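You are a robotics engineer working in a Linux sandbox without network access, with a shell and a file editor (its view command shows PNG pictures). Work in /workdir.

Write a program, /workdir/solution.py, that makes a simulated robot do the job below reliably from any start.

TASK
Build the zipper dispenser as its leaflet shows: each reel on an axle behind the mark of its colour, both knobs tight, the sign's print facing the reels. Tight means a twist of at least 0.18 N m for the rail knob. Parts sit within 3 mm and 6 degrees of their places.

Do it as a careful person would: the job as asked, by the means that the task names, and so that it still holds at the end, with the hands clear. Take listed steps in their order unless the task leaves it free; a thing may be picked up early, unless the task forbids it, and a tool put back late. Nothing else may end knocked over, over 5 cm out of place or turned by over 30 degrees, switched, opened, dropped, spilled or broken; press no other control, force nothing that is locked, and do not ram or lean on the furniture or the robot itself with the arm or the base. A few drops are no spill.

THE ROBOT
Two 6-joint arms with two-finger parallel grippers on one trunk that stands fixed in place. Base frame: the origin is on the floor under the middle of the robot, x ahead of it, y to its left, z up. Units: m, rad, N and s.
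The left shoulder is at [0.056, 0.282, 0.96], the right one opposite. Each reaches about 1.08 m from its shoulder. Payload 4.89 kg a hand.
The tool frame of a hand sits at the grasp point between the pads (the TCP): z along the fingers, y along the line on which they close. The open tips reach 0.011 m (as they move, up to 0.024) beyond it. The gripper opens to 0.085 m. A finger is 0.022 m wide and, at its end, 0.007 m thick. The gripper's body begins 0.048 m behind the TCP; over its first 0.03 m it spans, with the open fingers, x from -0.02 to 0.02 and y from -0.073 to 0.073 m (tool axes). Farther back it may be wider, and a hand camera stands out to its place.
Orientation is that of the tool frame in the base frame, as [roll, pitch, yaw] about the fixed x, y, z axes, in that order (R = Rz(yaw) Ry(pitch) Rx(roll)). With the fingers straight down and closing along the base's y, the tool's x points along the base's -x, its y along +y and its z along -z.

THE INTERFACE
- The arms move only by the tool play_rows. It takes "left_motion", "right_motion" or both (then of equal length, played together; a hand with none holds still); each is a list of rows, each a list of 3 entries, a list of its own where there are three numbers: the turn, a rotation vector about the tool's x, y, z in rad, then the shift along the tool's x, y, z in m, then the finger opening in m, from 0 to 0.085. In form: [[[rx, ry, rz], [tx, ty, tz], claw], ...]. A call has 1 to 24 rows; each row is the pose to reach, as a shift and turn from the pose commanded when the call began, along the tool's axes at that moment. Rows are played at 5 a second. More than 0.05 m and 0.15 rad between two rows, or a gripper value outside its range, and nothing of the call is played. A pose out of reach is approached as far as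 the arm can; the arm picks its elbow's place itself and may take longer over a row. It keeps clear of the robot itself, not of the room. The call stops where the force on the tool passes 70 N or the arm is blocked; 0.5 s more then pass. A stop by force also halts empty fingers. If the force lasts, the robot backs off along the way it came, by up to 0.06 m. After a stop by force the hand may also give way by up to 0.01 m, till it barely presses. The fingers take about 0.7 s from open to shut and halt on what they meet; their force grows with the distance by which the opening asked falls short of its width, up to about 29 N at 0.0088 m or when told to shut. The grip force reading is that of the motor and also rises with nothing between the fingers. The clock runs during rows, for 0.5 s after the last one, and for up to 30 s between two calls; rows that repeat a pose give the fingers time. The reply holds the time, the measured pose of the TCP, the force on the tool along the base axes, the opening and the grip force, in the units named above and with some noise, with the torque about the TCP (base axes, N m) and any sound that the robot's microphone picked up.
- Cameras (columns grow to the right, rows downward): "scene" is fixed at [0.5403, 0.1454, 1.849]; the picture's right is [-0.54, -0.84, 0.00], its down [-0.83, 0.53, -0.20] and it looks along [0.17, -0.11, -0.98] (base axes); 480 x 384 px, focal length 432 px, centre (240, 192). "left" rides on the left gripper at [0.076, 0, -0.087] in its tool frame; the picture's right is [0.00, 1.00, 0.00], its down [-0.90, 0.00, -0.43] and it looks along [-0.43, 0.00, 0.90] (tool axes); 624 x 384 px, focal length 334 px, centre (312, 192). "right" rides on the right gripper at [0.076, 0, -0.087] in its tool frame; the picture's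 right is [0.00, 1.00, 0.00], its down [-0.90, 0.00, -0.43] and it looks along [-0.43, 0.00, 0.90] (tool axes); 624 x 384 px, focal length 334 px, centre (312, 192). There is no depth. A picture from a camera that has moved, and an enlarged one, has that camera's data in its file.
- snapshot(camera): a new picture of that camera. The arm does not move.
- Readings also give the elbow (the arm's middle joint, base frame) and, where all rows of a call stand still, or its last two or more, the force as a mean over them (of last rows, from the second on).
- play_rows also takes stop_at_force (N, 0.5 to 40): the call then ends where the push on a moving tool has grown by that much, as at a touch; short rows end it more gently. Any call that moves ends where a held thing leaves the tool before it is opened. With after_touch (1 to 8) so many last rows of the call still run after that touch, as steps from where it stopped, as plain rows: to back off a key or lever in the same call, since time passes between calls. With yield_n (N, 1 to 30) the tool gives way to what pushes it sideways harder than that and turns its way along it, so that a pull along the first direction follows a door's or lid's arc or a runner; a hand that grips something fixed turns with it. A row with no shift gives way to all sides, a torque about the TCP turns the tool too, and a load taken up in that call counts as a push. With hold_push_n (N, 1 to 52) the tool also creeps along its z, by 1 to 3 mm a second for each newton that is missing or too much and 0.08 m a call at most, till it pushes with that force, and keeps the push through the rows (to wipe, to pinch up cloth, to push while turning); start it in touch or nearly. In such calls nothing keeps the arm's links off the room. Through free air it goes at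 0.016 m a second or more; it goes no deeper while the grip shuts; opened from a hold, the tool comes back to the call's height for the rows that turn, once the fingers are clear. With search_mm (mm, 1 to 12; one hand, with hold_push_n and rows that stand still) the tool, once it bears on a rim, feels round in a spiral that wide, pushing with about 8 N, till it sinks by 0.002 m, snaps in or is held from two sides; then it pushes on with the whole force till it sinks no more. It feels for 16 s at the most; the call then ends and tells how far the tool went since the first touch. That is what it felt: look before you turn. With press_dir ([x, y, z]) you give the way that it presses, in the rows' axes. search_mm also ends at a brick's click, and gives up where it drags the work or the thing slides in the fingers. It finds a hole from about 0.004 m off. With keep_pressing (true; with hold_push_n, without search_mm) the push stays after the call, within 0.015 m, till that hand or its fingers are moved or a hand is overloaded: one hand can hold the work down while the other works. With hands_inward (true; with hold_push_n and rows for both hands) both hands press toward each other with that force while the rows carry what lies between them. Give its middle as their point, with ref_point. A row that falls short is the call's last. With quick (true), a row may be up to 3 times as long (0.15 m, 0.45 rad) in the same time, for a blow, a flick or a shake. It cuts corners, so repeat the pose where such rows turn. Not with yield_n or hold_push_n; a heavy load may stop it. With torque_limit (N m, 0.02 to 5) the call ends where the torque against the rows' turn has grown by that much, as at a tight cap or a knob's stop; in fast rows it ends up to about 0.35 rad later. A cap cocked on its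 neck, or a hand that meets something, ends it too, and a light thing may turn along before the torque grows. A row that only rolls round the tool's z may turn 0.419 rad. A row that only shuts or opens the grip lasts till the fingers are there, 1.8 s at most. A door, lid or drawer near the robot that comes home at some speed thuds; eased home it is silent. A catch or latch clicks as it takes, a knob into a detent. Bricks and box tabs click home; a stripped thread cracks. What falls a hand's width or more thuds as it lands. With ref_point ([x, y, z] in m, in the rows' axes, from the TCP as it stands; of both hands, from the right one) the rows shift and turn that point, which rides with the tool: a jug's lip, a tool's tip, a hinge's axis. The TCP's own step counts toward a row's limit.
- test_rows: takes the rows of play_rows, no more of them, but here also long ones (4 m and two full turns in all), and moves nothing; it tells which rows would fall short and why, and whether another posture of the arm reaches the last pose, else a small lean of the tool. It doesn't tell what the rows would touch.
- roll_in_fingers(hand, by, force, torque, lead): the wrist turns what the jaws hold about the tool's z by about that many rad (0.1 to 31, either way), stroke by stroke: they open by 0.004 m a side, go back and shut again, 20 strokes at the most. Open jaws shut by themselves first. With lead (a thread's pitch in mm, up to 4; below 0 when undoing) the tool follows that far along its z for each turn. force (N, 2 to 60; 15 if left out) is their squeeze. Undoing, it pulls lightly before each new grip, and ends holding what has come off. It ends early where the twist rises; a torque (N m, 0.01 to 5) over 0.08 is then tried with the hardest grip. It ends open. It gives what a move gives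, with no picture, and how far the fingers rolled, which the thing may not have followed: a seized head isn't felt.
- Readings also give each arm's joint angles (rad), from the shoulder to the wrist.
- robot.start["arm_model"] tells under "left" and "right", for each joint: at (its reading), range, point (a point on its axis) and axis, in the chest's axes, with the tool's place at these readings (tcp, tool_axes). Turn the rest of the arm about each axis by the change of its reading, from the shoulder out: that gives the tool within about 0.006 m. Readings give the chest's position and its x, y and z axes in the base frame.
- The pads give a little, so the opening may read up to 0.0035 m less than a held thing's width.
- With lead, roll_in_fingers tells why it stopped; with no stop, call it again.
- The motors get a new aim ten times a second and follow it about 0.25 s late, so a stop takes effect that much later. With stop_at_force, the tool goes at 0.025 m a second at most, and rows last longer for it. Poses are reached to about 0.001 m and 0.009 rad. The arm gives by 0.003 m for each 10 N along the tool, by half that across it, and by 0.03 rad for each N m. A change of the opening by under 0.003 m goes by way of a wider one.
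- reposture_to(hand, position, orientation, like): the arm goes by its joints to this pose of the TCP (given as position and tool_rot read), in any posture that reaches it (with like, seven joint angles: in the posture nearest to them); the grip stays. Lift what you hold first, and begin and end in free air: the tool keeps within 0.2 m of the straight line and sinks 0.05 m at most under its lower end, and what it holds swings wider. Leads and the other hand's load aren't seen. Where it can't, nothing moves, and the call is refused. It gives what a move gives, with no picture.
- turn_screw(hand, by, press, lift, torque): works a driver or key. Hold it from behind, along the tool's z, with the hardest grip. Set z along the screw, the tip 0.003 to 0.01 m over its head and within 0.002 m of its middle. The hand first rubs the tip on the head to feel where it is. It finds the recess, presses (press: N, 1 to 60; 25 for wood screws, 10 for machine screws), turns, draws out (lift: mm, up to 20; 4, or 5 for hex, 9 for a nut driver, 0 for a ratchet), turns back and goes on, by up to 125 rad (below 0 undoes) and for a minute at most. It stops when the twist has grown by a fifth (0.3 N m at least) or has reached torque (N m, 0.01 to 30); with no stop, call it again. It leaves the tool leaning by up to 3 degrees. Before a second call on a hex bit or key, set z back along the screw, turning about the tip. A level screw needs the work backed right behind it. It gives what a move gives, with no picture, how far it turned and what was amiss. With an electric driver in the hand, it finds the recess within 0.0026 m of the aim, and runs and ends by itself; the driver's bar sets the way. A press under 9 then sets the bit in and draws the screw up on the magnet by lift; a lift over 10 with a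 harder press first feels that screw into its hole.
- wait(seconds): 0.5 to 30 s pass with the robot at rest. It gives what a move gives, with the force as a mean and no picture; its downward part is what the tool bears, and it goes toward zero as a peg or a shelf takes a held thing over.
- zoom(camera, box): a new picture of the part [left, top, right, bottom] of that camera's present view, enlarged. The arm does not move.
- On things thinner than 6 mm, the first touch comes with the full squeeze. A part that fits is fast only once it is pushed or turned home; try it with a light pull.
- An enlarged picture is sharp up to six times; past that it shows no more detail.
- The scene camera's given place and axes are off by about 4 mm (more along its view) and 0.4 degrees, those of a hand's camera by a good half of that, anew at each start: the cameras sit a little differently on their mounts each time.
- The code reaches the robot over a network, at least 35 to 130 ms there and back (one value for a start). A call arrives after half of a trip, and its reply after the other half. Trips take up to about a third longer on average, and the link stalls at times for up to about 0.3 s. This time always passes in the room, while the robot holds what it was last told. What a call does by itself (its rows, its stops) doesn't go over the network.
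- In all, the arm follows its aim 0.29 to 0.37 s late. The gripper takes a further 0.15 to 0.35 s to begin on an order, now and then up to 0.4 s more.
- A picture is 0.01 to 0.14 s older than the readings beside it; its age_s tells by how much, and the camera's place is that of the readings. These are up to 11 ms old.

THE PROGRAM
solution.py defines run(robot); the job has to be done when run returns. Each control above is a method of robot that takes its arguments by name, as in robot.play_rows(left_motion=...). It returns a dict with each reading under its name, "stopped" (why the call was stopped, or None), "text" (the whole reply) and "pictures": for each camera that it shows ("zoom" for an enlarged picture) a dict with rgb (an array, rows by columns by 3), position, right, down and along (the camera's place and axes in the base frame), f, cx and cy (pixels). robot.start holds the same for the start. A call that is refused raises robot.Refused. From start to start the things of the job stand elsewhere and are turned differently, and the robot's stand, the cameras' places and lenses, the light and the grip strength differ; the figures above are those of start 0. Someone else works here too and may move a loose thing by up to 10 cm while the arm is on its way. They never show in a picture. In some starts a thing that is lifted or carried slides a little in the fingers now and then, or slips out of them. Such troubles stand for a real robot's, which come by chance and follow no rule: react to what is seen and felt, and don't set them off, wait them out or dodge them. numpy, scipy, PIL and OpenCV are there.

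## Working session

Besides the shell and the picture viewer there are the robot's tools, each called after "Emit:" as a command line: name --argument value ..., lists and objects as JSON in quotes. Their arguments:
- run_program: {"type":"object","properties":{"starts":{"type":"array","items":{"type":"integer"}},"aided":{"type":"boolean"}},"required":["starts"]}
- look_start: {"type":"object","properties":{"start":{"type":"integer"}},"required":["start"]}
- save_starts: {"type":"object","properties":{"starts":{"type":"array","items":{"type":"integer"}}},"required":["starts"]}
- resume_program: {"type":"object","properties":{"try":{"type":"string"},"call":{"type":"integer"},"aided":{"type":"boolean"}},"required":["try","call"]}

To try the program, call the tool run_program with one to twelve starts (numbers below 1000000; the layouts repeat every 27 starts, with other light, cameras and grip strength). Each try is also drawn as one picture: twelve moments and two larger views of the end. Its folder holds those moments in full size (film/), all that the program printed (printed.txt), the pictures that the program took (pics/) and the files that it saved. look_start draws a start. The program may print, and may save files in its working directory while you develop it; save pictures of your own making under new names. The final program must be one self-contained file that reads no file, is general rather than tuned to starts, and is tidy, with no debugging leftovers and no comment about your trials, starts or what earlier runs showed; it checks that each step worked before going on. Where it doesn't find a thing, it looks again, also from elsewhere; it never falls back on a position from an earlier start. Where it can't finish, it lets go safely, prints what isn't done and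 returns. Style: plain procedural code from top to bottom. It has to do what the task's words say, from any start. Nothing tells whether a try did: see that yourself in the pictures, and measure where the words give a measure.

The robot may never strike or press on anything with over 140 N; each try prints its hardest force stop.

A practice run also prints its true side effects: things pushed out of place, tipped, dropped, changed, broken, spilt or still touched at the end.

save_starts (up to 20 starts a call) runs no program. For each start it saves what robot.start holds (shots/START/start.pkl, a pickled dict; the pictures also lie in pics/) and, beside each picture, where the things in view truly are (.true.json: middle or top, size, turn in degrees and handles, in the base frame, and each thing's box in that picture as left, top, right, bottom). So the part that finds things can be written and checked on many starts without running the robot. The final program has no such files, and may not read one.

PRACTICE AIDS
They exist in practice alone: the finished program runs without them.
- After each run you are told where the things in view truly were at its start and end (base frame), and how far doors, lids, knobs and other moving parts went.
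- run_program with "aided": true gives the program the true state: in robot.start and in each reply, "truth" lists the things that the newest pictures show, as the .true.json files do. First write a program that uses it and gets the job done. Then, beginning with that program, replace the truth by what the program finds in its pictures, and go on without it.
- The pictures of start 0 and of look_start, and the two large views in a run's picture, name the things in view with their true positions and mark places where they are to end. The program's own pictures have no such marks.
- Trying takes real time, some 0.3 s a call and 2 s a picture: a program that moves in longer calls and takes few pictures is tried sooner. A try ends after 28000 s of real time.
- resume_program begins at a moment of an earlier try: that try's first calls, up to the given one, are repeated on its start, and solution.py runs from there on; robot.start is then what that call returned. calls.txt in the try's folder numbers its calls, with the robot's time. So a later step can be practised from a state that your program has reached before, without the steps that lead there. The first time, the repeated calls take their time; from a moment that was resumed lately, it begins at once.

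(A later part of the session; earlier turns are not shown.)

```bash
cd /workdir && cat src/p3_motion.py
```

```text
# --------------------------------------------------------------- obstacles

GAPS = np.array([0, 2, 4, 7, 10, 15]) * MM
ARM_RADIUS = 0.07
HAND_BALLS = np.array([(0, 0, -0.15, 0.05), (0, 0, -0.105, 0.06), (0.07, 0, -0.1, 0.035)]
                      + [(0, s * y, z, 0.04) for s in (1, -1) for y, z in ((0.035, -0.06), (0.02, -0.01))])
DOWN = turn(np.pi * EY)
PARKED = {"left": shift((0.4, 0.3, 1.12)) @ DOWN, "right": shift((0.4, -0.42, 1.12)) @ DOWN}


def tops(solids):
    """A height map of solids alone."""
    heights = np.full(MAP_CELLS[:2], -np.inf, np.float32)
    points = cell_points(heights)[..., :2]
    for at, half, is_round in solids:
        i, j = cells_of(skin([(at, half, False)], 1.0))
        window = np.s_[i.min():i.max() + 1, j.min():j.max() + 1]
        top = top_of([(at, half, is_round)], points[window].reshape(-1, 2))
        heights[window] = np.maximum(heights[window], top.reshape(heights[window].shape))
    return heights


def adopt(part):
    """Lets a part's model stand for what the map shows there."""
    covered = np.isfinite(tops(solids_of(part))).astype(np.uint8)
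    STATE["map"]["clutter"][cv2.dilate(covered, disc(8 * MM)) > 0] = np.nan
    STATE["map"]["fringe"] |= cv2.dilate(covered, disc(20 * MM)) > 0
    STATE["parts"].append(part)


def all_solids(without=()):
    return [solid for part in STATE["parts"] if not any(part is w for w in without)
            for solid in solids_of(part)]


def obstacles(without=()):
    """Height maps of all things but these parts, grown by each gap and by the arm's radius."""
    seen = STATE["map"]["clutter"]
    specks = seen - cv2.morphologyEx(np.nan_to_num(seen), cv2.MORPH_OPEN, disc(4 * MM)) > 0.012
    heights = filled(np.where(specks & STATE["map"]["fringe"], np.nan, seen))[0] + STATE["map"]["unseen"]
    heights = np.maximum(heights, tops(all_solids(without))).astype(np.float32)
    return [cv2.dilate(heights, disc(gap)) + 0.75 * gap for gap in (*GAPS, ARM_RADIUS)]


@functools.lru_cache(None)
def hand_points(opening_mm):
    solids = hand_solids(opening_mm * MM)
    points = np.vstack([skin(solids[:12], 0.008), skin(solids[12:], 0.013)])
    return points[gap_to(solids, points) > -2 * MM].astype(np.float32)


def balls(hand, poses):
    """Spheres that cover an arm: middles for each tool pose, and radii."""
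    links = arm_shape(hand, arm_joints(hand, poses)[0])[1]
    radii = np.r_[np.full(links.shape[-2], ARM_RADIUS), HAND_BALLS[:, 3]]
    return np.concatenate([links, place(poses, HAND_BALLS[:, :3])], -2), radii


def arms_apart(hand, poses, beside):
    """The distance between the arms, for each pose of one hand and all these poses of the other."""
    (ours, radii), (theirs, _) = balls(hand, poses), balls(other(hand), np.array(beside))
    apart = np.linalg.norm(ours[..., None, None, :] - theirs, axis=-1) - radii[:, None, None] - radii
    return apart.min((-1, -2, -3))


def clearance(hand, poses, opening, field, beside, load=np.zeros((0, 3)), apart=0.015):
    """The gap that hand and load keep at each tool pose; -1 where the arm can't be there.

    beside holds the poses of the other hand.
    """
    flat = poses.reshape(-1, 4, 4)
    q, reached = arm_joints(hand, flat)
    gaps = np.where(reached, GAPS[-1], -1.0)
    points = np.vstack([hand_points(round(opening / MM)), load]).astype(np.float32)
    for chunk in np.array_split(np.nonzero(reached)[0], reached.sum() // 300 + 1):
        links = arm_shape(hand, q[chunk])[1]
        free = np.all(links[..., 2] > field[-1][cells_of(links)], 1) & (arms_apart(hand, flat[chunk], beside) > apart)
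        gaps[chunk[~free]] = -1
        cloud = place(flat[chunk[free]].astype(np.float32), points)
        owner, cloud = np.repeat(chunk[free], len(points)), cloud.reshape(-1, 3)
        for level in range(len(GAPS))[::-1]:
            close = cloud[:, 2] < field[level][cells_of(cloud)]
            owner, cloud = owner[close], cloud[close]
            gaps[owner] = GAPS[level - 1] if level else -1
    return gaps.reshape(poses.shape[:-2])


# ------------------------------------------------------------------ motion

MOTOR_STEP = np.repeat([0.7 * MM, 0.0053], 3)


class Trouble(Exception):
    """A step went wrong; the bench is looked over before the next try."""


def other(hand):
    return HANDS[1 - HANDS.index(hand)]


def call(name, **arguments):
    reply = getattr(STATE["robot"], name)(**arguments)
    STATE["readings"].update(reply)
    for hand, part in STATE["held"].items():
        part["pose"] = tool(hand) @ part["grip"]
    return reply


def reading(hand, name):
    return np.array(STATE["readings"][f"{hand}_{name}"], float)


def tool(hand):
    return pose(Rotation.from_euler("xyz", reading(hand, "tool_rot")).as_matrix(), reading(hand, "position"))


def play(hand, poses, **options):
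    """Moves a hand through poses; tells why it stopped short, if it did."""
    for first in range(0, len(poses), 22):
        batch = np.array(poses[first:first + 22])
        steps = inv(STATE["aim"][hand]) @ batch
        rows = [[spin.tolist(), step.tolist(), float(STATE["claw"][hand])]
                for spin, step in zip(turn_vector(steps), steps[:, :3, 3])]
        stopped = call("play_rows", **{f"{hand}_motion": rows}, **options)["stopped"]
        # Rows count from the commanded pose, which lies within a motor step of the measured one.
        now = tool(hand)
        aim = batch[distance(batch, now).argmin() if stopped else -1]
        off = np.r_[(aim - now)[:3, 3], turn_vector(aim @ inv(now))]
        STATE["aim"][hand] = nudged(now, 0.85 * np.clip(off, -MOTOR_STEP, MOTOR_STEP), now[:3, 3])
        if stopped:
            return stopped
    return None


def set_claw(hand, opening):
    STATE["claw"][hand] = min(opening, WIDEST)
    play(hand, [STATE["aim"][hand]] * 3)
    return float(reading(hand, "grip_width"))


def eased(length, spin, stride):
    """Shares of a way, from 0 to 1, that start and end gently."""
    count = int(np.ceil(max(length / stride, spin / (3 * stride), 1)))
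    t = np.cumsum([0, 0.35, 0.7] + [1] * (count - 2) + [0.7, 0.35] if count > 1 else [0, 1.0])
    return t[:, None] / t[-1]


def glide(A, B, stride, long_way=False):
    """Poses along the line from A to B; the closing line's slope changes evenly."""
    a, b = (Rotation.from_matrix((T @ DOWN)[:3, :3]).as_euler("ZXY") for T in (A, B))
    change = (b - a + np.pi) % (2 * np.pi) - np.pi
    change[0] -= long_way * np.sign(change[0]) * 2 * np.pi
    spin = np.hypot(np.hypot(change[0], change[2]), change[1]) + 0.5 * min(abs(change[0]), abs(change[2]))
    t = eased(distance(A, B), spin, stride)
    poses = np.tile(np.eye(4), (len(t), 1, 1))
    poses[:, :3, :3] = Rotation.from_euler("ZXY", a + t * change).as_matrix()
    poses[:, :3, 3] = A[:3, 3] + t * (B - A)[:3, 3]
    return poses @ DOWN


def swing(hand, A, B, stride):
    """Poses from A to B as all joints turn evenly."""
    a, b = arm_joints(hand, np.array([A, B]))[0]
    poses = arm_shape(hand, np.linspace(a, b, 21))[0]
    t = eased(20 * distance(poses[1:], poses[:-1]).max(), 20 * angle(poses[1:], poses[:-1]).max(), stride)
    return arm_shape(hand, a + t * (b - a))[0]


def raised(hand, T, height):
    """T higher up, drawn in toward the shoulder as far as the arm needs."""
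    inward = unit((spot(MIRROR[hand], SHOULDER) - T[:3, 3]) * (1, 1, 0))
    poses = np.array([shift(height * (EZ + k * inward)) @ T for k in (0, 0.15, 0.3, 0.5, 0.8)])
    return poses[arm_joints(hand, poses)[1].argmax()]


def route(hand, start, goal, field):
    """The poses of a free path: up, across and down; None if there is none."""
    part = STATE["held"].get(hand)
    load = skin(moved(part["grip"], MODELS[part["kind"]]["solids"]), 0.008) if part else np.zeros((0, 3))
    width = part["width"] if part else max(STATE["claw"][hand], float(reading(hand, "grip_width")))
    beside, stride = [tool(other(hand))], 0.035 if part else 0.045
    ways = [glide, functools.partial(glide, long_way=True)] + ([] if part else [functools.partial(swing, hand)])
    gap_at = functools.partial(clearance, hand, opening=width, field=field, beside=beside, load=load,
                               apart=min(0.012, arms_apart(hand, start, beside) - 0.005))

    def is_free(poses, least):
        return (np.abs(np.diff(arm_joints(hand, poses)[0], axis=0)).max() < 0.3
                and all(gap_at(some).min() >= least for some in (poses[1::6], poses[1:])))

    ends = []
    for T in (start, goal):
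        tops_of_leg = [(h, raised(hand, T, h)) for h in (0, 0.015, 0.03, 0.05, 0.08, 0.12, 0.17)]
        ends.append([(h, top) for h, top in tops_of_leg
                     if is_free(glide(T, top, 0.012), min(gap_at(T), 4 * MM)) and gap_at(top) >= 0.01])
    for (h1, A), (h2, B) in sorted(itertools.product(*ends), key=lambda pair: pair[0][0] + pair[1][0]):
        for way in ways:
            if is_free(way(A, B, 0.012), 0.01):
                legs = [glide(start, A, stride)] * (h1 > 0) + [way(A, B, stride)] + [glide(B, goal, stride)] * (h2 > 0)
                return [T for leg in legs for T in [*leg[1:], leg[-1]]]
    return None


def route_with_detours(hand, goal, field):
    poses = route(hand, tool(hand), goal, field)
    for by in ((0.05, 0, 0), (0.2, 0.12, 0), (0.35, 0.12, 0), (0.2, 0, 0.1), (0.2, 0.3, 0.05)):
        if poses is None:
            between = MIRROR[hand] @ shift(by) @ PARKED["right"] @ MIRROR[hand]
            second = route(hand, between, goal, field)
            first = second and route(hand, tool(hand), between, field)
            poses = first and first + second
    return poses


def travel(hand, goal, field=None):
    """Takes a hand to a pose through free air; False if no path is found."""
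    field = field or obstacles([STATE["held"].get(hand)])
    poses = route(hand, tool(hand), goal, field)
    if poses is None:
        if other(hand) not in STATE["held"] and goal is not PARKED[hand]:
            park(other(hand))
        poses = route_with_detours(hand, goal, field)
    if poses is None:
        return False
    stopped = play(hand, poses)
    if stopped:
        raise Trouble(f"the {hand} arm stopped on its way: {stopped}")
    return True


def is_parked(hand):
    return distance(tool(hand), PARKED[hand]) < 0.01 and angle(tool(hand), PARKED[hand]) < 0.1


def park(hand):
    if not is_parked(hand) and not travel(hand, PARKED[hand]):
        raise Trouble(f"the {hand} arm can't get out of the way")


def go_straight(hand, goal, stride=0.02, **options):
    return play(hand, [*glide(STATE["aim"][hand], goal, stride)[1:], goal], **options)


def settle(hand, goal):
    """Brings a hand that is near a pose exactly there."""
    stopped = go_straight(hand, goal, 0.01)
    if stopped:
        raise Trouble(f"the {hand} arm stopped: {stopped}")


# ----------------------------------------------------------------- looking

def picture(hand, point=None, width=None):
    """A view by a hand's camera, enlarged to show that width (m) round a point."""
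    if point is None:
        shot = call("snapshot", camera=hand)["pictures"][hand]
    else:
        lens = {"pose": tool(hand) @ CAMERA @ STATE["mount"][hand], "K": STATE["lens"][hand]["K"]}
        whole = np.array(STATE["lens"][hand]["rgb"].shape[1::-1], float)
        wanted = width * lens["K"][0, 0] / spot(inv(lens["pose"]), point)[2]
        size = whole * np.clip(wanted / whole[0], 1 / 6, 0.95)
        corner = np.clip(project(lens, point) - size / 2, 0, whole - size)
        shot = call("zoom", camera=hand, box=np.r_[corner, corner + size].tolist())["pictures"]["zoom"]
    opening = float(reading(hand, "grip_width"))
    blockers = moved(tool(hand), finger_solids(opening))
    blockers += moved(tool(other(hand)), hand_solids(float(reading(other(hand), "grip_width"))))
    return make_view(shot, hand, blockers, opening)


def poses_that_show(eyes, point, dip=0.2):
    """For each camera place, 24 tool poses that show a point above the fingers."""
    rolls = np.array([turn(a * EZ) @ turn(-dip * EX) @ inv(CAMERA) for a in np.arange(24) * np.pi / 12])
    return np.array([frame(point - eye, EX, eye) @ rolls for eye in eyes])


def strain(q):
    """A cost for postures near the arm's limits, in which its readings are less exact."""
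    return 2 * np.maximum(0.75 - q[..., 2], 0) + np.maximum(np.abs(q[..., 4] - np.pi / 2) - 0.7, 0)


def go_to_best(hand, poses, costs, beside=None, roll=None):
    """Moves a hand to the cheapest of these poses that is free; False if none is."""
    field = obstacles([STATE["held"].get(hand)])
    beside = beside or [PARKED[other(hand)]]
    q = arm_joints(hand, poses)[0]
    now = arm_joints(hand, tool(hand))[0]
    now[5] = now[5] if roll is None else roll
    costs = (costs + 0.2 * np.abs(q - now).sum(-1) + strain(q)).ravel()
    poses = poses.reshape(-1, 4, 4)
    free = np.nonzero(clearance(hand, poses, STATE["claw"][hand], field, beside) >= GAPS[-1])[0]
    return any(travel(hand, poses[n], field) for n in free[np.argsort(costs[free])][:4])


def look(hand, points, width, without=(), earlier=(), slant=0.6, busy=None):
    """A view of points from where they show well, apart from earlier views; None if there is none.

    busy holds the poses of the other hand, if that is to stay where it is.
    """
    if not busy and other(hand) not in STATE["held"]:
        park(other(hand))
    middle = points.mean(0)
    tilt, around = (a.ravel() for a in np.meshgrid((0.25, 0.5, 0.75, 1.0, 1.2), np.arange(16) * np.pi / 8))
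    ways = np.c_[np.sin(tilt) * np.cos(around), np.sin(tilt) * np.sin(around), np.cos(tilt)]
    eyes = middle + max(0.24, 1.15 * np.ptp(points, axis=0).max()) * ways
    sight = points[:, None] + np.geomspace(0.03, 0.9, 40)[:, None] * (eyes[:, None] - points)[:, :, None]
    hidden = np.any(sight[..., 2] < obstacles([*without, *STATE["held"].values()])[0][cells_of(sight)], -1)
    if busy:
        blockers = moved(busy[0], hand_solids(float(reading(other(hand), "grip_width"))))
        hidden |= np.array([np.isfinite(first_hit(blockers, points, eye)) for eye in eyes])
    costs = 4 * hidden.mean(1) + 1.5 * np.abs(tilt - slant)
    for view in earlier:
        costs += 3 * (ways @ unit(view["pose"][:3, 3] - middle)) ** 2
    if go_to_best(hand, poses_that_show(eyes, middle), costs[:, None], busy):
        return picture(hand, middle, width)
    return None


def nearer_hand(point):
    return min(HANDS, key=lambda hand: np.linalg.norm(spot(MIRROR[hand], SHOULDER) - point))
```

```bash
cd /workdir && cat src/p4_survey.py
```

```text
# --------------------------------------------------------------- surveying

COUNTS = {"sign": 1, "reel": 4, "rail": 1, "upright": 5, "axle": 4, "knob": 2}


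def blank_map(base):
    """Until the bench is mapped, the arms keep high above it and the left one keeps in."""
    STATE["corner"] = base + MAP_CORNER
    heights = np.full(MAP_CELLS[:2], base[2] + 0.145, np.float32)
    x, y, _ = np.moveaxis(cell_points(heights), -1, 0)
    unseen = np.clip(2 * (x - base[0] - 0.2), 0, 0.11) + 2.0 * (y > 0.14 - SHOULDER[1])
    STATE["map"], STATE["parts"] = {"clutter": heights, "unseen": unseen, "fringe": False}, []


def views_from_above():
    """Wide views of the bench from high up, for when the base hasn't been seen."""
    views = [make_view(call("snapshot", camera="scene")["pictures"]["scene"], "scene")]
    for hand in HANDS:
        for y in STATE["chance"].uniform(-0.1, 0.1) + np.array([-0.3, -0.05]):
            eye, middle = spot(MIRROR[hand], (0.55, y, 1.25)), spot(MIRROR[hand], (0.8, y, 0.75))
            if go_to_best(hand, poses_that_show([eye], middle), 0):
                views.append(picture(hand))
        park(hand)
    return views


def find_base():
    """Locates the base, calibrates the cameras on it from close by, and reads its colour marks."""
    score, T = search_base(views_from_above() if "map" in STATE else list(STATE["lens"].values()))
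    middle = T[:3, 3] if score > 0.3 else np.array([0.8, 0, 0.86])
    blank_map(middle)
    if score <= 0.3:
        raise Trouble("the base is not to be seen")
    STATE["base"], views = {"kind": "base", "pose": T}, []
    for hand in HANDS:
        STATE["mount"][hand] = np.eye(4)
        for eye, roll in (((-0.2, -0.05, 0.28), 0), ((-0.05, -0.2, 0.28), -1.5), ((-0.02, -0.05, 0.33), -2.8),
                          ((-0.12, -0.12, 0.3), 1.5), ((0, -0.1, 0.32), 2.8), ((-0.2, 0.08, 0.28), 0.5)):
            eyes = middle + np.outer((1, 1.15), spot(MIRROR[hand], eye))
            if go_to_best(hand, poses_that_show(eyes, middle), np.array([[0], [0.2]]), roll=roll):
                views.append(picture(hand, middle, 0.42))
        park(hand)
    if len(views) < 6 or calibrate(views, np.array([8, 8, 6, 5, 4, 3, 2, 1.5, 1, 1]) * MM) < 0.5:
        raise Trouble("the base doesn't show clearly")
    field = np.array([(x, y, 0) for x in (-2, 0, 2) for y in (-8, -4, 0, 4, 8)]) * MM
    STATE["hues"] = {mark: hue(colour_at(views, place(on_base(mark), field))) for mark in MARKS}
    STATE["base views"] = views


def sweep(hand, rows):
    """Pictures from a grid over the bench, its rows running out as far as the arm reaches."""
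    base, field, views = STATE["base"]["pose"][:3, 3], obstacles(), []
    for n, y in enumerate(rows):
        def poses_at(x):
            return poses_that_show([base + (x, y, 0.35)], base + (0.85 * x, y, 0))

        reached = [x for x in np.arange(-0.225, 0.251, 0.025) if np.any(
            clearance(hand, poses_at(x), 0, field, [PARKED[other(hand)]]) >= GAPS[-1])]
        if reached:
            count = int(np.ceil((reached[-1] - reached[0]) / 0.101)) + 1
            for x in np.linspace(reached[0], reached[-1], count)[::(-1) ** n]:
                # Neighbouring pictures overlap best where the camera keeps one heading.
                if go_to_best(hand, poses_at(x), -4 * poses_at(x)[..., :3, 0] @ (EX + EY)):
                    views.append(picture(hand))
    park(hand)
    return views


def follow_base(views):
    """Finds the base again, and moves the parts on it along."""
    base, placed = STATE["base"], STATE["placed"].values()
    for moved_far in (False, True):
        guess = dict(base, pose=search_base(views)[1]) if moved_far else base
        on_top = [solid for part in placed for solid in solids_of(dict(part, pose=guess["pose"] @ part["seat"]))]
        near = nearest_views(views, guess["pose"][:3, 3], 8)
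        seen = refit(guess, near, on_top, (0.005, 0.005, 0.0005, 0.001, 0.001, 0.03)) if near else None
        if seen and seen["support"] > 0.45:
            base["pose"] = seen["pose"]
            for part in placed:
                part["pose"] = base["pose"] @ part["seat"]
            return
    raise Trouble("the base is not to be seen")


def close_views(part, count, earlier=()):
    """Views of a part from several sides."""
    hand, points = nearer_hand(middle_of(part)), skin(solids_of(part), 0.012)
    points = points[points[:, 2] >= middle_of(part)[2]]
    points = points[::len(points) // 60 + 1]
    width, views = 0.05 + 1.7 * np.ptp(points, axis=0).max(), list(earlier)
    for _ in range(count):
        view = look(hand, points, width, [part], views) or look(other(hand), points, width, [part], views)
        views += [view] if view else []
    return views


def inspect(part):
    """Fits a part to close views; False if it isn't there."""
    others, views, best = all_solids([part]), [], dict(part, support=0)
    for count in (2, 1):
        if best["support"] < 0.6:
            views = close_views(part, count, views)
        if best["support"] < 0.6 and views:
            best = improve(refit(part, views, others, (0.004,) * 3 + (0.1,) * 3, good=0.7), views, others, 0.7, 40)
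    if best["support"] < 0.5:
        STATE["refuted"].append((part["kind"], middle_of(part)))
        return False
    # A knob's lean and a rail's roll show poorly, so these are taken to stand level.
    if part["kind"] in ("knob", "rail") and abs(best["pose"][2, 2]) > 0.98:
        along = best["pose"][:3, 1] if part["kind"] == "rail" else EY
        level = frame(np.cross(np.cross(along, EZ), along), np.cross(along, EZ), middle_of(best))
        slack = (0.003,) * 3 + ((0.02, 0.005, 0.02) if part["kind"] == "rail" else (1e-4,) * 3)
        best = fit(dict(best, pose=level @ shift(-0.01 * EZ)), views, 2 * MM, others, slack, level)
    part.update(best, views=views)
    return True


def against_base(views):
    return [on_anchor(view, STATE["base"], all_solids([STATE["base"]])) for view in views]


def is_seated(part, views):
    """Whether a part sits in its place on the base, as these views show or else closer ones."""
    for closer in (False, True):
        views = against_base(close_views(part, 3)) if closer else views
        if views:
            seen = refit(part, views, all_solids([part]), (0.003,) * 3 + (0.02,) * 3, part["pose"])
            away, turned = offness(seen, part["pose"])
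            if seen["support"] > 0.45 and away < 2.6 * MM and turned < 0.08:
                return True
    return False


def check_placed(views):
    """Strikes off the parts that no longer sit in their places."""
    for step, part in list(STATE["placed"].items()):
        if not is_seated(part, nearest_views(views, middle_of(part), 8)):
            del STATE["placed"][step]
            STATE["parts"] = [rest for rest in STATE["parts"] if rest is not part]


def find_loose_parts():
    """Looks in the map for the parts that aren't placed, lying in the usual ways or else oddly."""
    STATE["doubtful"] = []
    for odd, (kind, count) in itertools.product((False, True), COUNTS.items()):
        count -= sum(part["kind"] == kind for part in STATE["parts"])
        count -= sum(part["kind"] == "reel" and kind == "axle" for part in STATE["placed"].values())
        found = search_parts(kind, count + 2, STATE["parts"], odd) if count > 0 else []
        for rank, part in enumerate(found):
            refuted = any(k == kind and np.linalg.norm(at - middle_of(part)) < 0.01 for k, at in STATE["refuted"])
            if rank < count and part["support"] > 0.5 and not refuted:
                adopt(part)
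            else:
                STATE["doubtful"].append(part)
    STATE["doubtful"].sort(key=lambda part: -part["support"] - 0.3 * part["likeness"])


def survey():
    """Maps the bench and finds the parts."""
    first = "doubtful" not in STATE
    blank_map(STATE["base"]["pose"][:3, 3])
    for hand in HANDS:
        set_claw(hand, 0)
    rows = np.arange(-0.54, 0.46, 0.09) + STATE["chance"].uniform(-0.02, 0.02)
    views = sweep("right", rows[:7]) + sweep("left", rows[6:])
    if first:
        calibrate(views + STATE["base views"], np.array([1.5, 1, 1, 1]) * MM)
    else:
        follow_base(views)
    STATE["map"] = make_map(views)
    for part in [STATE["base"], *STATE["placed"].values()]:
        adopt(part)
    check_placed(views)
    find_loose_parts()


def loose_parts(kind):
    return [part for part in STATE["parts"] if part["kind"] == kind and "seat" not in part]


def confirmed_doubts(kind):
    """Looks closely at the likeliest doubtful finds of a kind, and gives those that are real."""
    for part in [part for part in STATE["doubtful"] if part["kind"] == kind][:3]:
        STATE["doubtful"] = [rest for rest in STATE["doubtful"] if rest is not part]
        if gap_to(all_solids(), middle_of(part)) > 0 and inspect(part):
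            adopt(part)
            yield part
```

```bash
cd /workdir && cat src/p5_grasp.py
```

```text
# ---------------------------------------------------------- planning grasps

APPROACH = 0.06
ROOM = 0.013
ALL_ROUND = range(0, 360, 15)
# Ways to grip: closing axis, width, points between the pads, how far the tips
# pass these (all in mm), and the turns of the fingers about the closing axis.
GRIPS = {
    "upright": [(EY, 24, [(0, 0, z) for z in (56, 46, 34, 16)], (3, 8, 14), ALL_ROUND),
                (EX, 50, [(0, 0, z) for z in (56, 46, 34, 16)], (0, 4, 8, 14), ALL_ROUND)],
    "rail": [(EX, 16, [(0, y, 10) for y in (0, 8, -8, 16, -16, 28, -28)], (0, 3, 6), range(-40, 41, 10))],
    "knob": [(EX, 25, [(0, 0, 10)], (0, 3, 6), ALL_ROUND)],
    "axle": [(EX, 12, [(0, 0, 28)], (9,), (90, 80, 70, 60)), (EX, 12, [(0, 0, 28)], (3, 5), (90,))],
    "reel": [(EZ, 26, [(0, 0, 0)], (-23, -27), (0,))],
    "sign": [(EX, 5, [(0, y, 135) for y in range(-60, 61, 20)], (10, 18), range(-90, 91, 10))],
}
CROWDING = [np.inf, 1.5, 0.7, 0.3, 0.1, 0.03, 0]


@functools.lru_cache(None)
def grasps_for(kind):
    """Tool poses in a part's frame, the widths they grip, and how poor their hold is."""
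    solids, found = MODELS[kind]["solids"], []
    for closing, width, points, depths, turns in GRIPS[kind]:
        reach = tip_reach(width * MM)
        pads = np.array([[(x, s * (width / 2 - 2), z) for x in np.linspace(-10, 10, 9) for z in np.arange(-37, 0, 2)]
                         for s in (1, -1)]) * MM + reach * EZ
        palm = skin(hand_solids(width * MM), 0.007)
        palm = palm[(palm[:, 2] < reach - 0.04) & (palm[:, 2] > -0.13)]
        for point, depth, degrees, side in itertools.product(points, depths, turns, (1, -1)):
            z = spot(turn(np.radians(degrees) * closing), -EX if closing[2] else -EZ)
            G = frame(z, np.cross(side * closing, z), np.array(point) * MM + (depth * MM - reach) * z)
            touching = place(G, pads)[gap_to(solids, place(G, pads)) < 0]
            if len(touching) > 3 and gap_to(solids, place(G, palm)).min() > 4 * MM:
                lever = touching.mean(0) - solids[0][0][:3, 3]
                found.append((G, width * MM, len(touching), np.linalg.norm(lever * (10, 30 if kind == "rail" else 10, 2))))
    poses, widths, touch, lever = map(np.array, zip(*found))
    return poses, widths, 0.4 * np.log(touch.max() / touch) + lever


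def same_poses(kind, T):
    spins = [turn(a * EZ) for a in np.radians(ALL_ROUND)] if MODELS[kind]["round"] else [np.eye(4)]
    return np.array([T @ same @ spin for same in MODELS[kind]["same"] for spin in spins])


@functools.lru_cache(None)
def skews_for(kind):
    """Small turns of the hand off square, for tight spots, and their costs for each grasp."""
    angles = np.radians(list(itertools.product((0, 7, -7, 14, -14), (0, 5, -5), (0, 8, -8, 16, -16))))
    skews = np.array([nudged(np.eye(4), np.r_[0, 0, 0, a], 0.015 * EZ) for a in angles])
    costs = []
    for G, width, _ in zip(*grasps_for(kind)):
        fingers = hand_points(round((width + ROOM) / MM))
        gaps = gap_to(MODELS[kind]["solids"], place(G @ skews, fingers[fingers[:, 2] > -0.05]))
        costs.append(np.where(gaps.min(1) > 2.5 * MM, np.linalg.norm(angles * (7, 0, 5), axis=1), np.inf))
    return skews, np.transpose(costs)


def tool_costs(hand, tools, widths, ways, field, wanted=True, most_lean=1.15):
    """The cost of gripping or letting go at tool poses; infinite where there is no room.

    ways holds the straight ways by which the part comes or goes.
    """
    q, reached = arm_joints(hand, tools)
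    lean = np.arccos(np.clip(-tools[..., 2, 2], -1, 1))
    reached &= (lean < most_lean) & wanted & (np.abs(q[..., 5]) < JOINT_RANGE[5, 1] - 0.15)
    gaps, back = np.where(reached, GAPS[-1], -1.0), -APPROACH * tools[..., :3, 2]
    for by, extra in ((0 * back, ROOM), (0 * back, 0), (ways, 0), (back, ROOM), (back / 2, ROOM), (ways / 2, 0)):
        for width in np.unique(widths):
            live = (gaps >= 0) & (widths == width)
            poses = tools[live]
            poses[:, :3, 3] += np.broadcast_to(by, back.shape)[live]
            gaps[live] = np.minimum(gaps[live], clearance(
                hand, poses, min(width + extra, WIDEST), field, [PARKED[other(hand)]]))
    crowding = np.take(CROWDING, np.searchsorted(GAPS, gaps, "right"))
    return 0.7 * lean ** 2 + 0.03 * np.abs(q[..., 5]) + strain(q) + crowding


def end_costs(kind, poses, ways, field, wanted=True, most_lean=1.15, askew=False):
    """For each hand and grasp: the least cost over these poses of a part, and the pose that has it."""
    grasps, widths, _ = grasps_for(kind)
    skews, extra = skews_for(kind) if askew else (np.eye(4)[None], 0.0)
    tools = poses[:, None, None] @ grasps @ skews[:, None]
    results = []
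    for hand in HANDS:
        costs = extra + tool_costs(hand, tools, widths, np.reshape(ways, (-1, 1, 1, 3)), field,
                                   wanted & np.isfinite(extra), most_lean)
        costs, each = costs.reshape(-1, len(grasps)), np.arange(len(grasps))
        results.append((costs.min(0), tools.reshape(-1, len(grasps), 4, 4)[costs.argmin(0), each] @ inv(grasps)))
    return tuple(map(np.array, zip(*results)))


def way_out(part):
    """The straight way by which a part is lifted from where it lies."""
    up = part["pose"][:3, 2] if part["kind"] == "sign" and part["pose"][2, 2] > 0.95 else EZ
    return up * {"reel": 0.035, "sign": 0.03}.get(part["kind"], 0.025)


def pick_costs(part, field, **options):
    return end_costs(part["kind"], same_poses(part["kind"], part["pose"]), way_out(part), field, **options)


def best_plan(kind, picking, placing):
    """The hand and grasp that serve best at both ends of a move."""
    grasps, widths, own = grasps_for(kind)
    costs = picking[0] + placing[0] + own
    at = np.unravel_index(costs.argmin(), costs.shape)
    return {"cost": costs[at], "hand": HANDS[at[0]], "grip": inv(grasps[at[1]]), "width": widths[at[1]],
            "from": picking[1][at], "to": placing[1][at]}


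def free_spots(field, least_room):
    """Level places on the bench with room round them."""
    chart = STATE["map"]
    ground = np.maximum(chart["heights"], field[0])
    rough = (cv2.dilate(ground, disc(0.006)) - cv2.erode(ground, disc(0.006)) > 4 * MM)
    rough |= (ground > chart["tray"] + 3 * MM) | ~ndimage.binary_closing(chart["known"], disc(0.006))
    room = ndimage.distance_transform_edt(~rough) * CELL
    points = cell_points(cv2.blur(chart["heights"], (9, 9)))
    worth = np.minimum(room, 0.07) - 0.1 * np.linalg.norm(points - STATE["base"]["pose"][:3, 3] + 0.08 * EX, axis=-1)
    worth[room < least_room] = -np.inf
    spots = []
    while len(spots) < 4 and np.isfinite(worth.max()):
        spots.append(points[np.unravel_index(worth.argmax(), worth.shape)])
        worth[np.linalg.norm(points - spots[-1], axis=-1) < 0.1] = -np.inf
    return spots


def resting_poses(kind, field):
    """Poses in which a part can be left on the bench, each with a cost."""
    standing, flat, on_side = np.eye(4), turn(np.pi / 2 * EX), turn(np.pi / 2 * EY)
    rests = {"upright": (standing, flat, on_side), "axle": (flat,), "knob": (standing, flat)}.get(kind, ())
    found = []
    for cost, rest in enumerate(rests):
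        corners = skin(moved(rest, MODELS[kind]["solids"]), 0.004)
        rest = shift(-np.r_[corners[:, :2].mean(0), corners[:, 2].min()]) @ rest
        for at in free_spots(field, np.ptp(corners[:, :2], axis=0).max() / 2 + 4 * MM):
            found += [(shift(at) @ turn(np.radians(yaw) * EZ) @ rest, 0.3 * cost) for yaw in range(0, 360, 30)]
    return found


def plan_by_way_of_rest(kind, picking, placing, field):
    """A move to a free spot from which the part can be gripped better."""
    own, wanted = grasps_for(kind)[2], False
    for costs in (picking[0].min(0) + own, placing[0].min(0) + own):
        wanted |= np.isfinite(costs) & (costs <= np.sort(costs)[:50][-1])
    best = {"cost": np.inf}
    for T, cost in resting_poses(kind, field):
        resting = pick_costs({"kind": kind, "pose": T}, field, wanted=wanted)
        plan = best_plan(kind, picking, resting)
        plan["cost"] += min(best_plan(kind, resting, placing)["cost"], 6 + 5 * cost) + cost + 1.5
        best = min(best, plan, key=lambda p: p["cost"])
    return dict(best, rest=True)


def plan_move(part, goals, ways, most_lean):
    """How a part is best gripped, and whether it goes to a goal at once or is first set down."""
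    kind, field, plans = part["kind"], obstacles([part]), []
    placing = end_costs(kind, goals, ways, field, most_lean=most_lean)
    for askew in (False,) if MODELS[kind]["round"] else (False, True):
        if all(plan["cost"] > 4.5 for plan in plans):
            picking = pick_costs(part, field, most_lean=max(most_lean, 1.15), askew=askew)
            plans.append(best_plan(kind, picking, placing))
            if plans[-1]["cost"] > 3.5 and np.isfinite(picking[0]).any():
                plans.append(plan_by_way_of_rest(kind, picking, placing, field))
    return min(plans, key=lambda plan: plan["cost"])


# ---------------------------------------------------------- handling parts

def let_go(hand):
    """Opens the fingers and backs the hand off along them."""
    part = STATE["held"].pop(hand, None)
    set_claw(hand, (part["width"] if part else float(reading(hand, "grip_width"))) + ROOM)
    backs = [tool(hand) @ shift(-back * APPROACH * EZ) for back in (1, 0.7, 0.4, 0.1)]
    go_straight(hand, next((T for T in backs if arm_joints(hand, T)[1]), backs[-1]), 0.012)


def excess_width(hand):
    return float(reading(hand, "grip_width")) - STATE["held"][hand]["width"]


def play_in_fingers(hand):
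    """How far a held part may have shifted and turned; more where it sits askew between the pads."""
    askew = np.clip(excess_width(hand) / 0.004 - 0.25, 0, 1)
    return np.array([0.004, 0.0005, 0.004, 0.01, 0.1, 0.01]) + askew * np.array([0, 0.002, 0, 0.08, 0, 0.08])


def check_hold(hand):
    if not -4.2 * MM < excess_width(hand) < 9 * MM:
        raise Trouble(f"the {STATE['held'][hand]['kind']} isn't in the fingers")


def own_view(hand):
    """A view of the held part by the hand that holds it."""
    part = STATE["held"][hand]
    point = spot(tool(hand), 0.035 * EZ) if part["kind"] in ("rail", "sign") else middle_of(part)
    return picture(hand, point, {"knob": 0.14, "axle": 0.14, "rail": 0.3, "sign": 0.3}.get(part["kind"], 0.2))


def check_grip(hand):
    """Makes sure that the part is still held, and finds how it sits in the fingers."""
    check_hold(hand)
    part = STATE["held"][hand]
    seen = refit(part, [own_view(hand)], (), play_in_fingers(hand), tool(hand))
    if seen["support"] > 0.45:
        part["pose"], part["grip"] = seen["pose"], inv(tool(hand)) @ seen["pose"]


def take_hold(part, plan):
    """Closes a hand on a part, after a last look at where that lies."""
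    hand, grasp = plan["hand"], plan["from"] @ inv(plan["grip"])
    park(other(hand))
    set_claw(hand, plan["width"] + ROOM)
    if not travel(hand, grasp @ shift(-APPROACH * EZ)):
        raise Trouble(f"there is no way to the {part['kind']}")
    view = picture(hand, spot(grasp, 0.015 * EZ), 0.4 if part["kind"] in ("rail", "sign") else 0.16)
    seen = refit(part, [dict(view, slack=0.1 * MM)], all_solids([part]), (0.001,) * 3 + (0.01,) * 3)
    if seen["shown"] > 30 and seen["support"] < 0.35:
        raise Trouble(f"the {part['kind']} has been moved")
    change = seen["pose"] @ inv(part["pose"]) if seen["shown"] > 30 else np.eye(4)
    grasp, lying = change @ grasp, change @ part["pose"]
    settle(hand, grasp @ shift(-APPROACH * EZ))
    go_straight(hand, grasp, 0.005, stop_at_force=5)
    if distance(tool(hand), grasp) > 4 * MM:
        go_straight(hand, grasp @ shift(-APPROACH * EZ))
        raise Trouble(f"the fingers met something at the {part['kind']}")
    excess = set_claw(hand, 0) - plan["width"]
    # Fingers that come askew either turn the part square or hold it as it lies.
    part.update(pose=lying if excess > 2 * MM else change @ plan["from"], home=lying, width=plan["width"])
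    part["grip"], STATE["held"][hand] = inv(tool(hand)) @ part["pose"], part
    if not -4.2 * MM < excess < 9 * MM:
        let_go(hand)
        raise Trouble(f"the fingers missed the {part['kind']}")


def pick_up(part, plan):
    hand, way = plan["hand"], way_out(part)
    take_hold(part, plan)
    if go_straight(hand, shift(way) @ STATE["aim"][hand], 0.005, stop_at_force=20):
        slide(hand, part["home"], 0.004, stop_at_force=4)
        let_go(hand)
        raise Trouble(f"the {part['kind']} didn't come up")
    check_grip(hand)


def tool_for(hand, T):
    """The pose of the hand that puts its part at T."""
    return T @ inv(STATE["held"][hand]["grip"])


def slide(hand, T, stride, **options):
    """Shifts the held part to the place of T without turning the hand."""
    lever = (STATE["held"][hand]["pose"] - tool(hand))[:3, 3]
    return go_straight(hand, pose(STATE["aim"][hand][:3, :3], T[:3, 3] - lever), stride, **options)


def carry(hand, goal, way):
    """Brings the held part to where its straight way to the goal begins."""
    short_of = shift(way + 0.015 * unit(way)) @ goal
    if not travel(hand, tool_for(hand, short_of)):
        raise Trouble(f"there is no way for the {STATE['held'][hand]['kind']}")
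    check_grip(hand)
    settle(hand, tool_for(hand, short_of))
    slide(hand, shift(way) @ goal, 0.004, stop_at_force=4)


def line_up(hand, goal, way, anchor, sights):
    """Sets the held part exactly before its goal, as both cameras see it against the anchor.

    sights are sets of points that the other hand is to look at.  Gives the
    goal as the hand's own readings will have it.
    """
    part = STATE["held"][hand]
    others = all_solids([part, anchor])
    views = [own_view(hand)]
    for points in sights:
        view = look(other(hand), points, 0.17, (), views, 0.9, [tool(hand), tool_for(hand, goal)])
        views += [view] if view else []
    views = [on_anchor(view, anchor, others + solids_of(part)) for view in views]
    if max(view["support"] for view in views) < 0.45:
        raise Trouble(f"the {anchor['kind']} isn't where it was")
    correction = views[0]["correction"]
    expected = dict(part, pose=correction @ part["pose"])
    seen = refit(expected, views, others + solids_of(anchor), play_in_fingers(hand), tool(hand), 0.68)
    if seen["support"] > 0.4:
        part["grip"] = inv(correction @ tool(hand)) @ seen["pose"]
    aim = inv(correction) @ goal
    settle(hand, tool_for(hand, shift(way) @ aim))
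    slide(hand, shift(way) @ aim, 0.01)
    check_hold(hand)
    return aim


def push(hand, goal, way, force, stride=1.5 * MM, beyond=3 * MM):
    """Moves the held part toward its goal till it meets a force; gives the distance left."""
    slide(hand, shift(-beyond * unit(way)) @ goal, stride, stop_at_force=force)
    check_hold(hand)
    return (STATE["held"][hand]["pose"] - goal)[:3, 3] @ unit(way)


def set_down(hand, goal, way=0.008 * EZ):
    """Lowers the held part till it rests, and lets go."""
    carry(hand, goal, way)
    push(hand, goal, way, 2.5, 1 * MM, 6 * MM)
    let_go(hand)


def put_aside(hand):
    """Leaves the held part on a free spot or where it came from."""
    part = STATE["held"][hand]
    field, way = obstacles([part]), way_out(dict(part, pose=part["home"]))
    choices = resting_poses(part["kind"], field)
    choices += [(T, 2 * (part["kind"] == "upright") - 1) for T in same_poses(part["kind"], part["home"])]
    goals, costs = map(np.array, zip(*choices))
    costs = costs + tool_costs(hand, tool_for(hand, goals), part["width"], way, field, most_lean=1.6)
    if np.isinf(costs.min()):
        raise Trouble(f"there is no place for the {part['kind']}")
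    set_down(hand, goals[costs.argmin()], way)


def clear_hands():
    """Sets down what a hand still holds, and parks both arms."""
    for hand in list(STATE["held"]):
        try:
            check_hold(hand)
            put_aside(hand)
        except Trouble:
            if reading(hand, "grip_width") > 1.5 * MM:
                drop = spot(tool(hand), 0.025 * EZ)[2] - STATE["map"]["bench"]
                go_straight(hand, shift(-drop * EZ) @ STATE["aim"][hand], 0.004, stop_at_force=3)
            let_go(hand)
    for hand in sorted(HANDS, key=lambda hand: -tool(hand)[2, 3]):
        park(hand)


def candidates(kind, goals, ways):
    """The loose parts of a kind, each seen from close by: the easiest first, the doubtful last."""
    def effort(part):
        field = obstacles([part])
        return best_plan(kind, pick_costs(part, field), end_costs(kind, goals, ways, field))["cost"]

    loose = loose_parts(kind)
    for part in sorted(loose, key=effort) if len(loose) > 1 else loose:
        if not inspect(part):
            raise Trouble(f"the {kind} isn't where it was")
        yield part
    yield from confirmed_doubts(kind)


def fetch(parts, goals, ways, most_lean=1.15):
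    """Picks up one of these parts so that it can go to one of the goals; gives the hand and that goal."""
    for part in parts:
        for _ in range(4):
            plan = plan_move(part, goals, ways, most_lean)
            if np.isinf(plan["cost"]):
                break
            pick_up(part, plan)
            if not plan.get("rest"):
                return plan["hand"], plan["to"]
            set_down(plan["hand"], plan["to"])
            if not inspect(part):
                raise Trouble(f"the {part['kind']} didn't stay where it was laid")
    raise Trouble("no such part is to be seen where it can be gripped")
```

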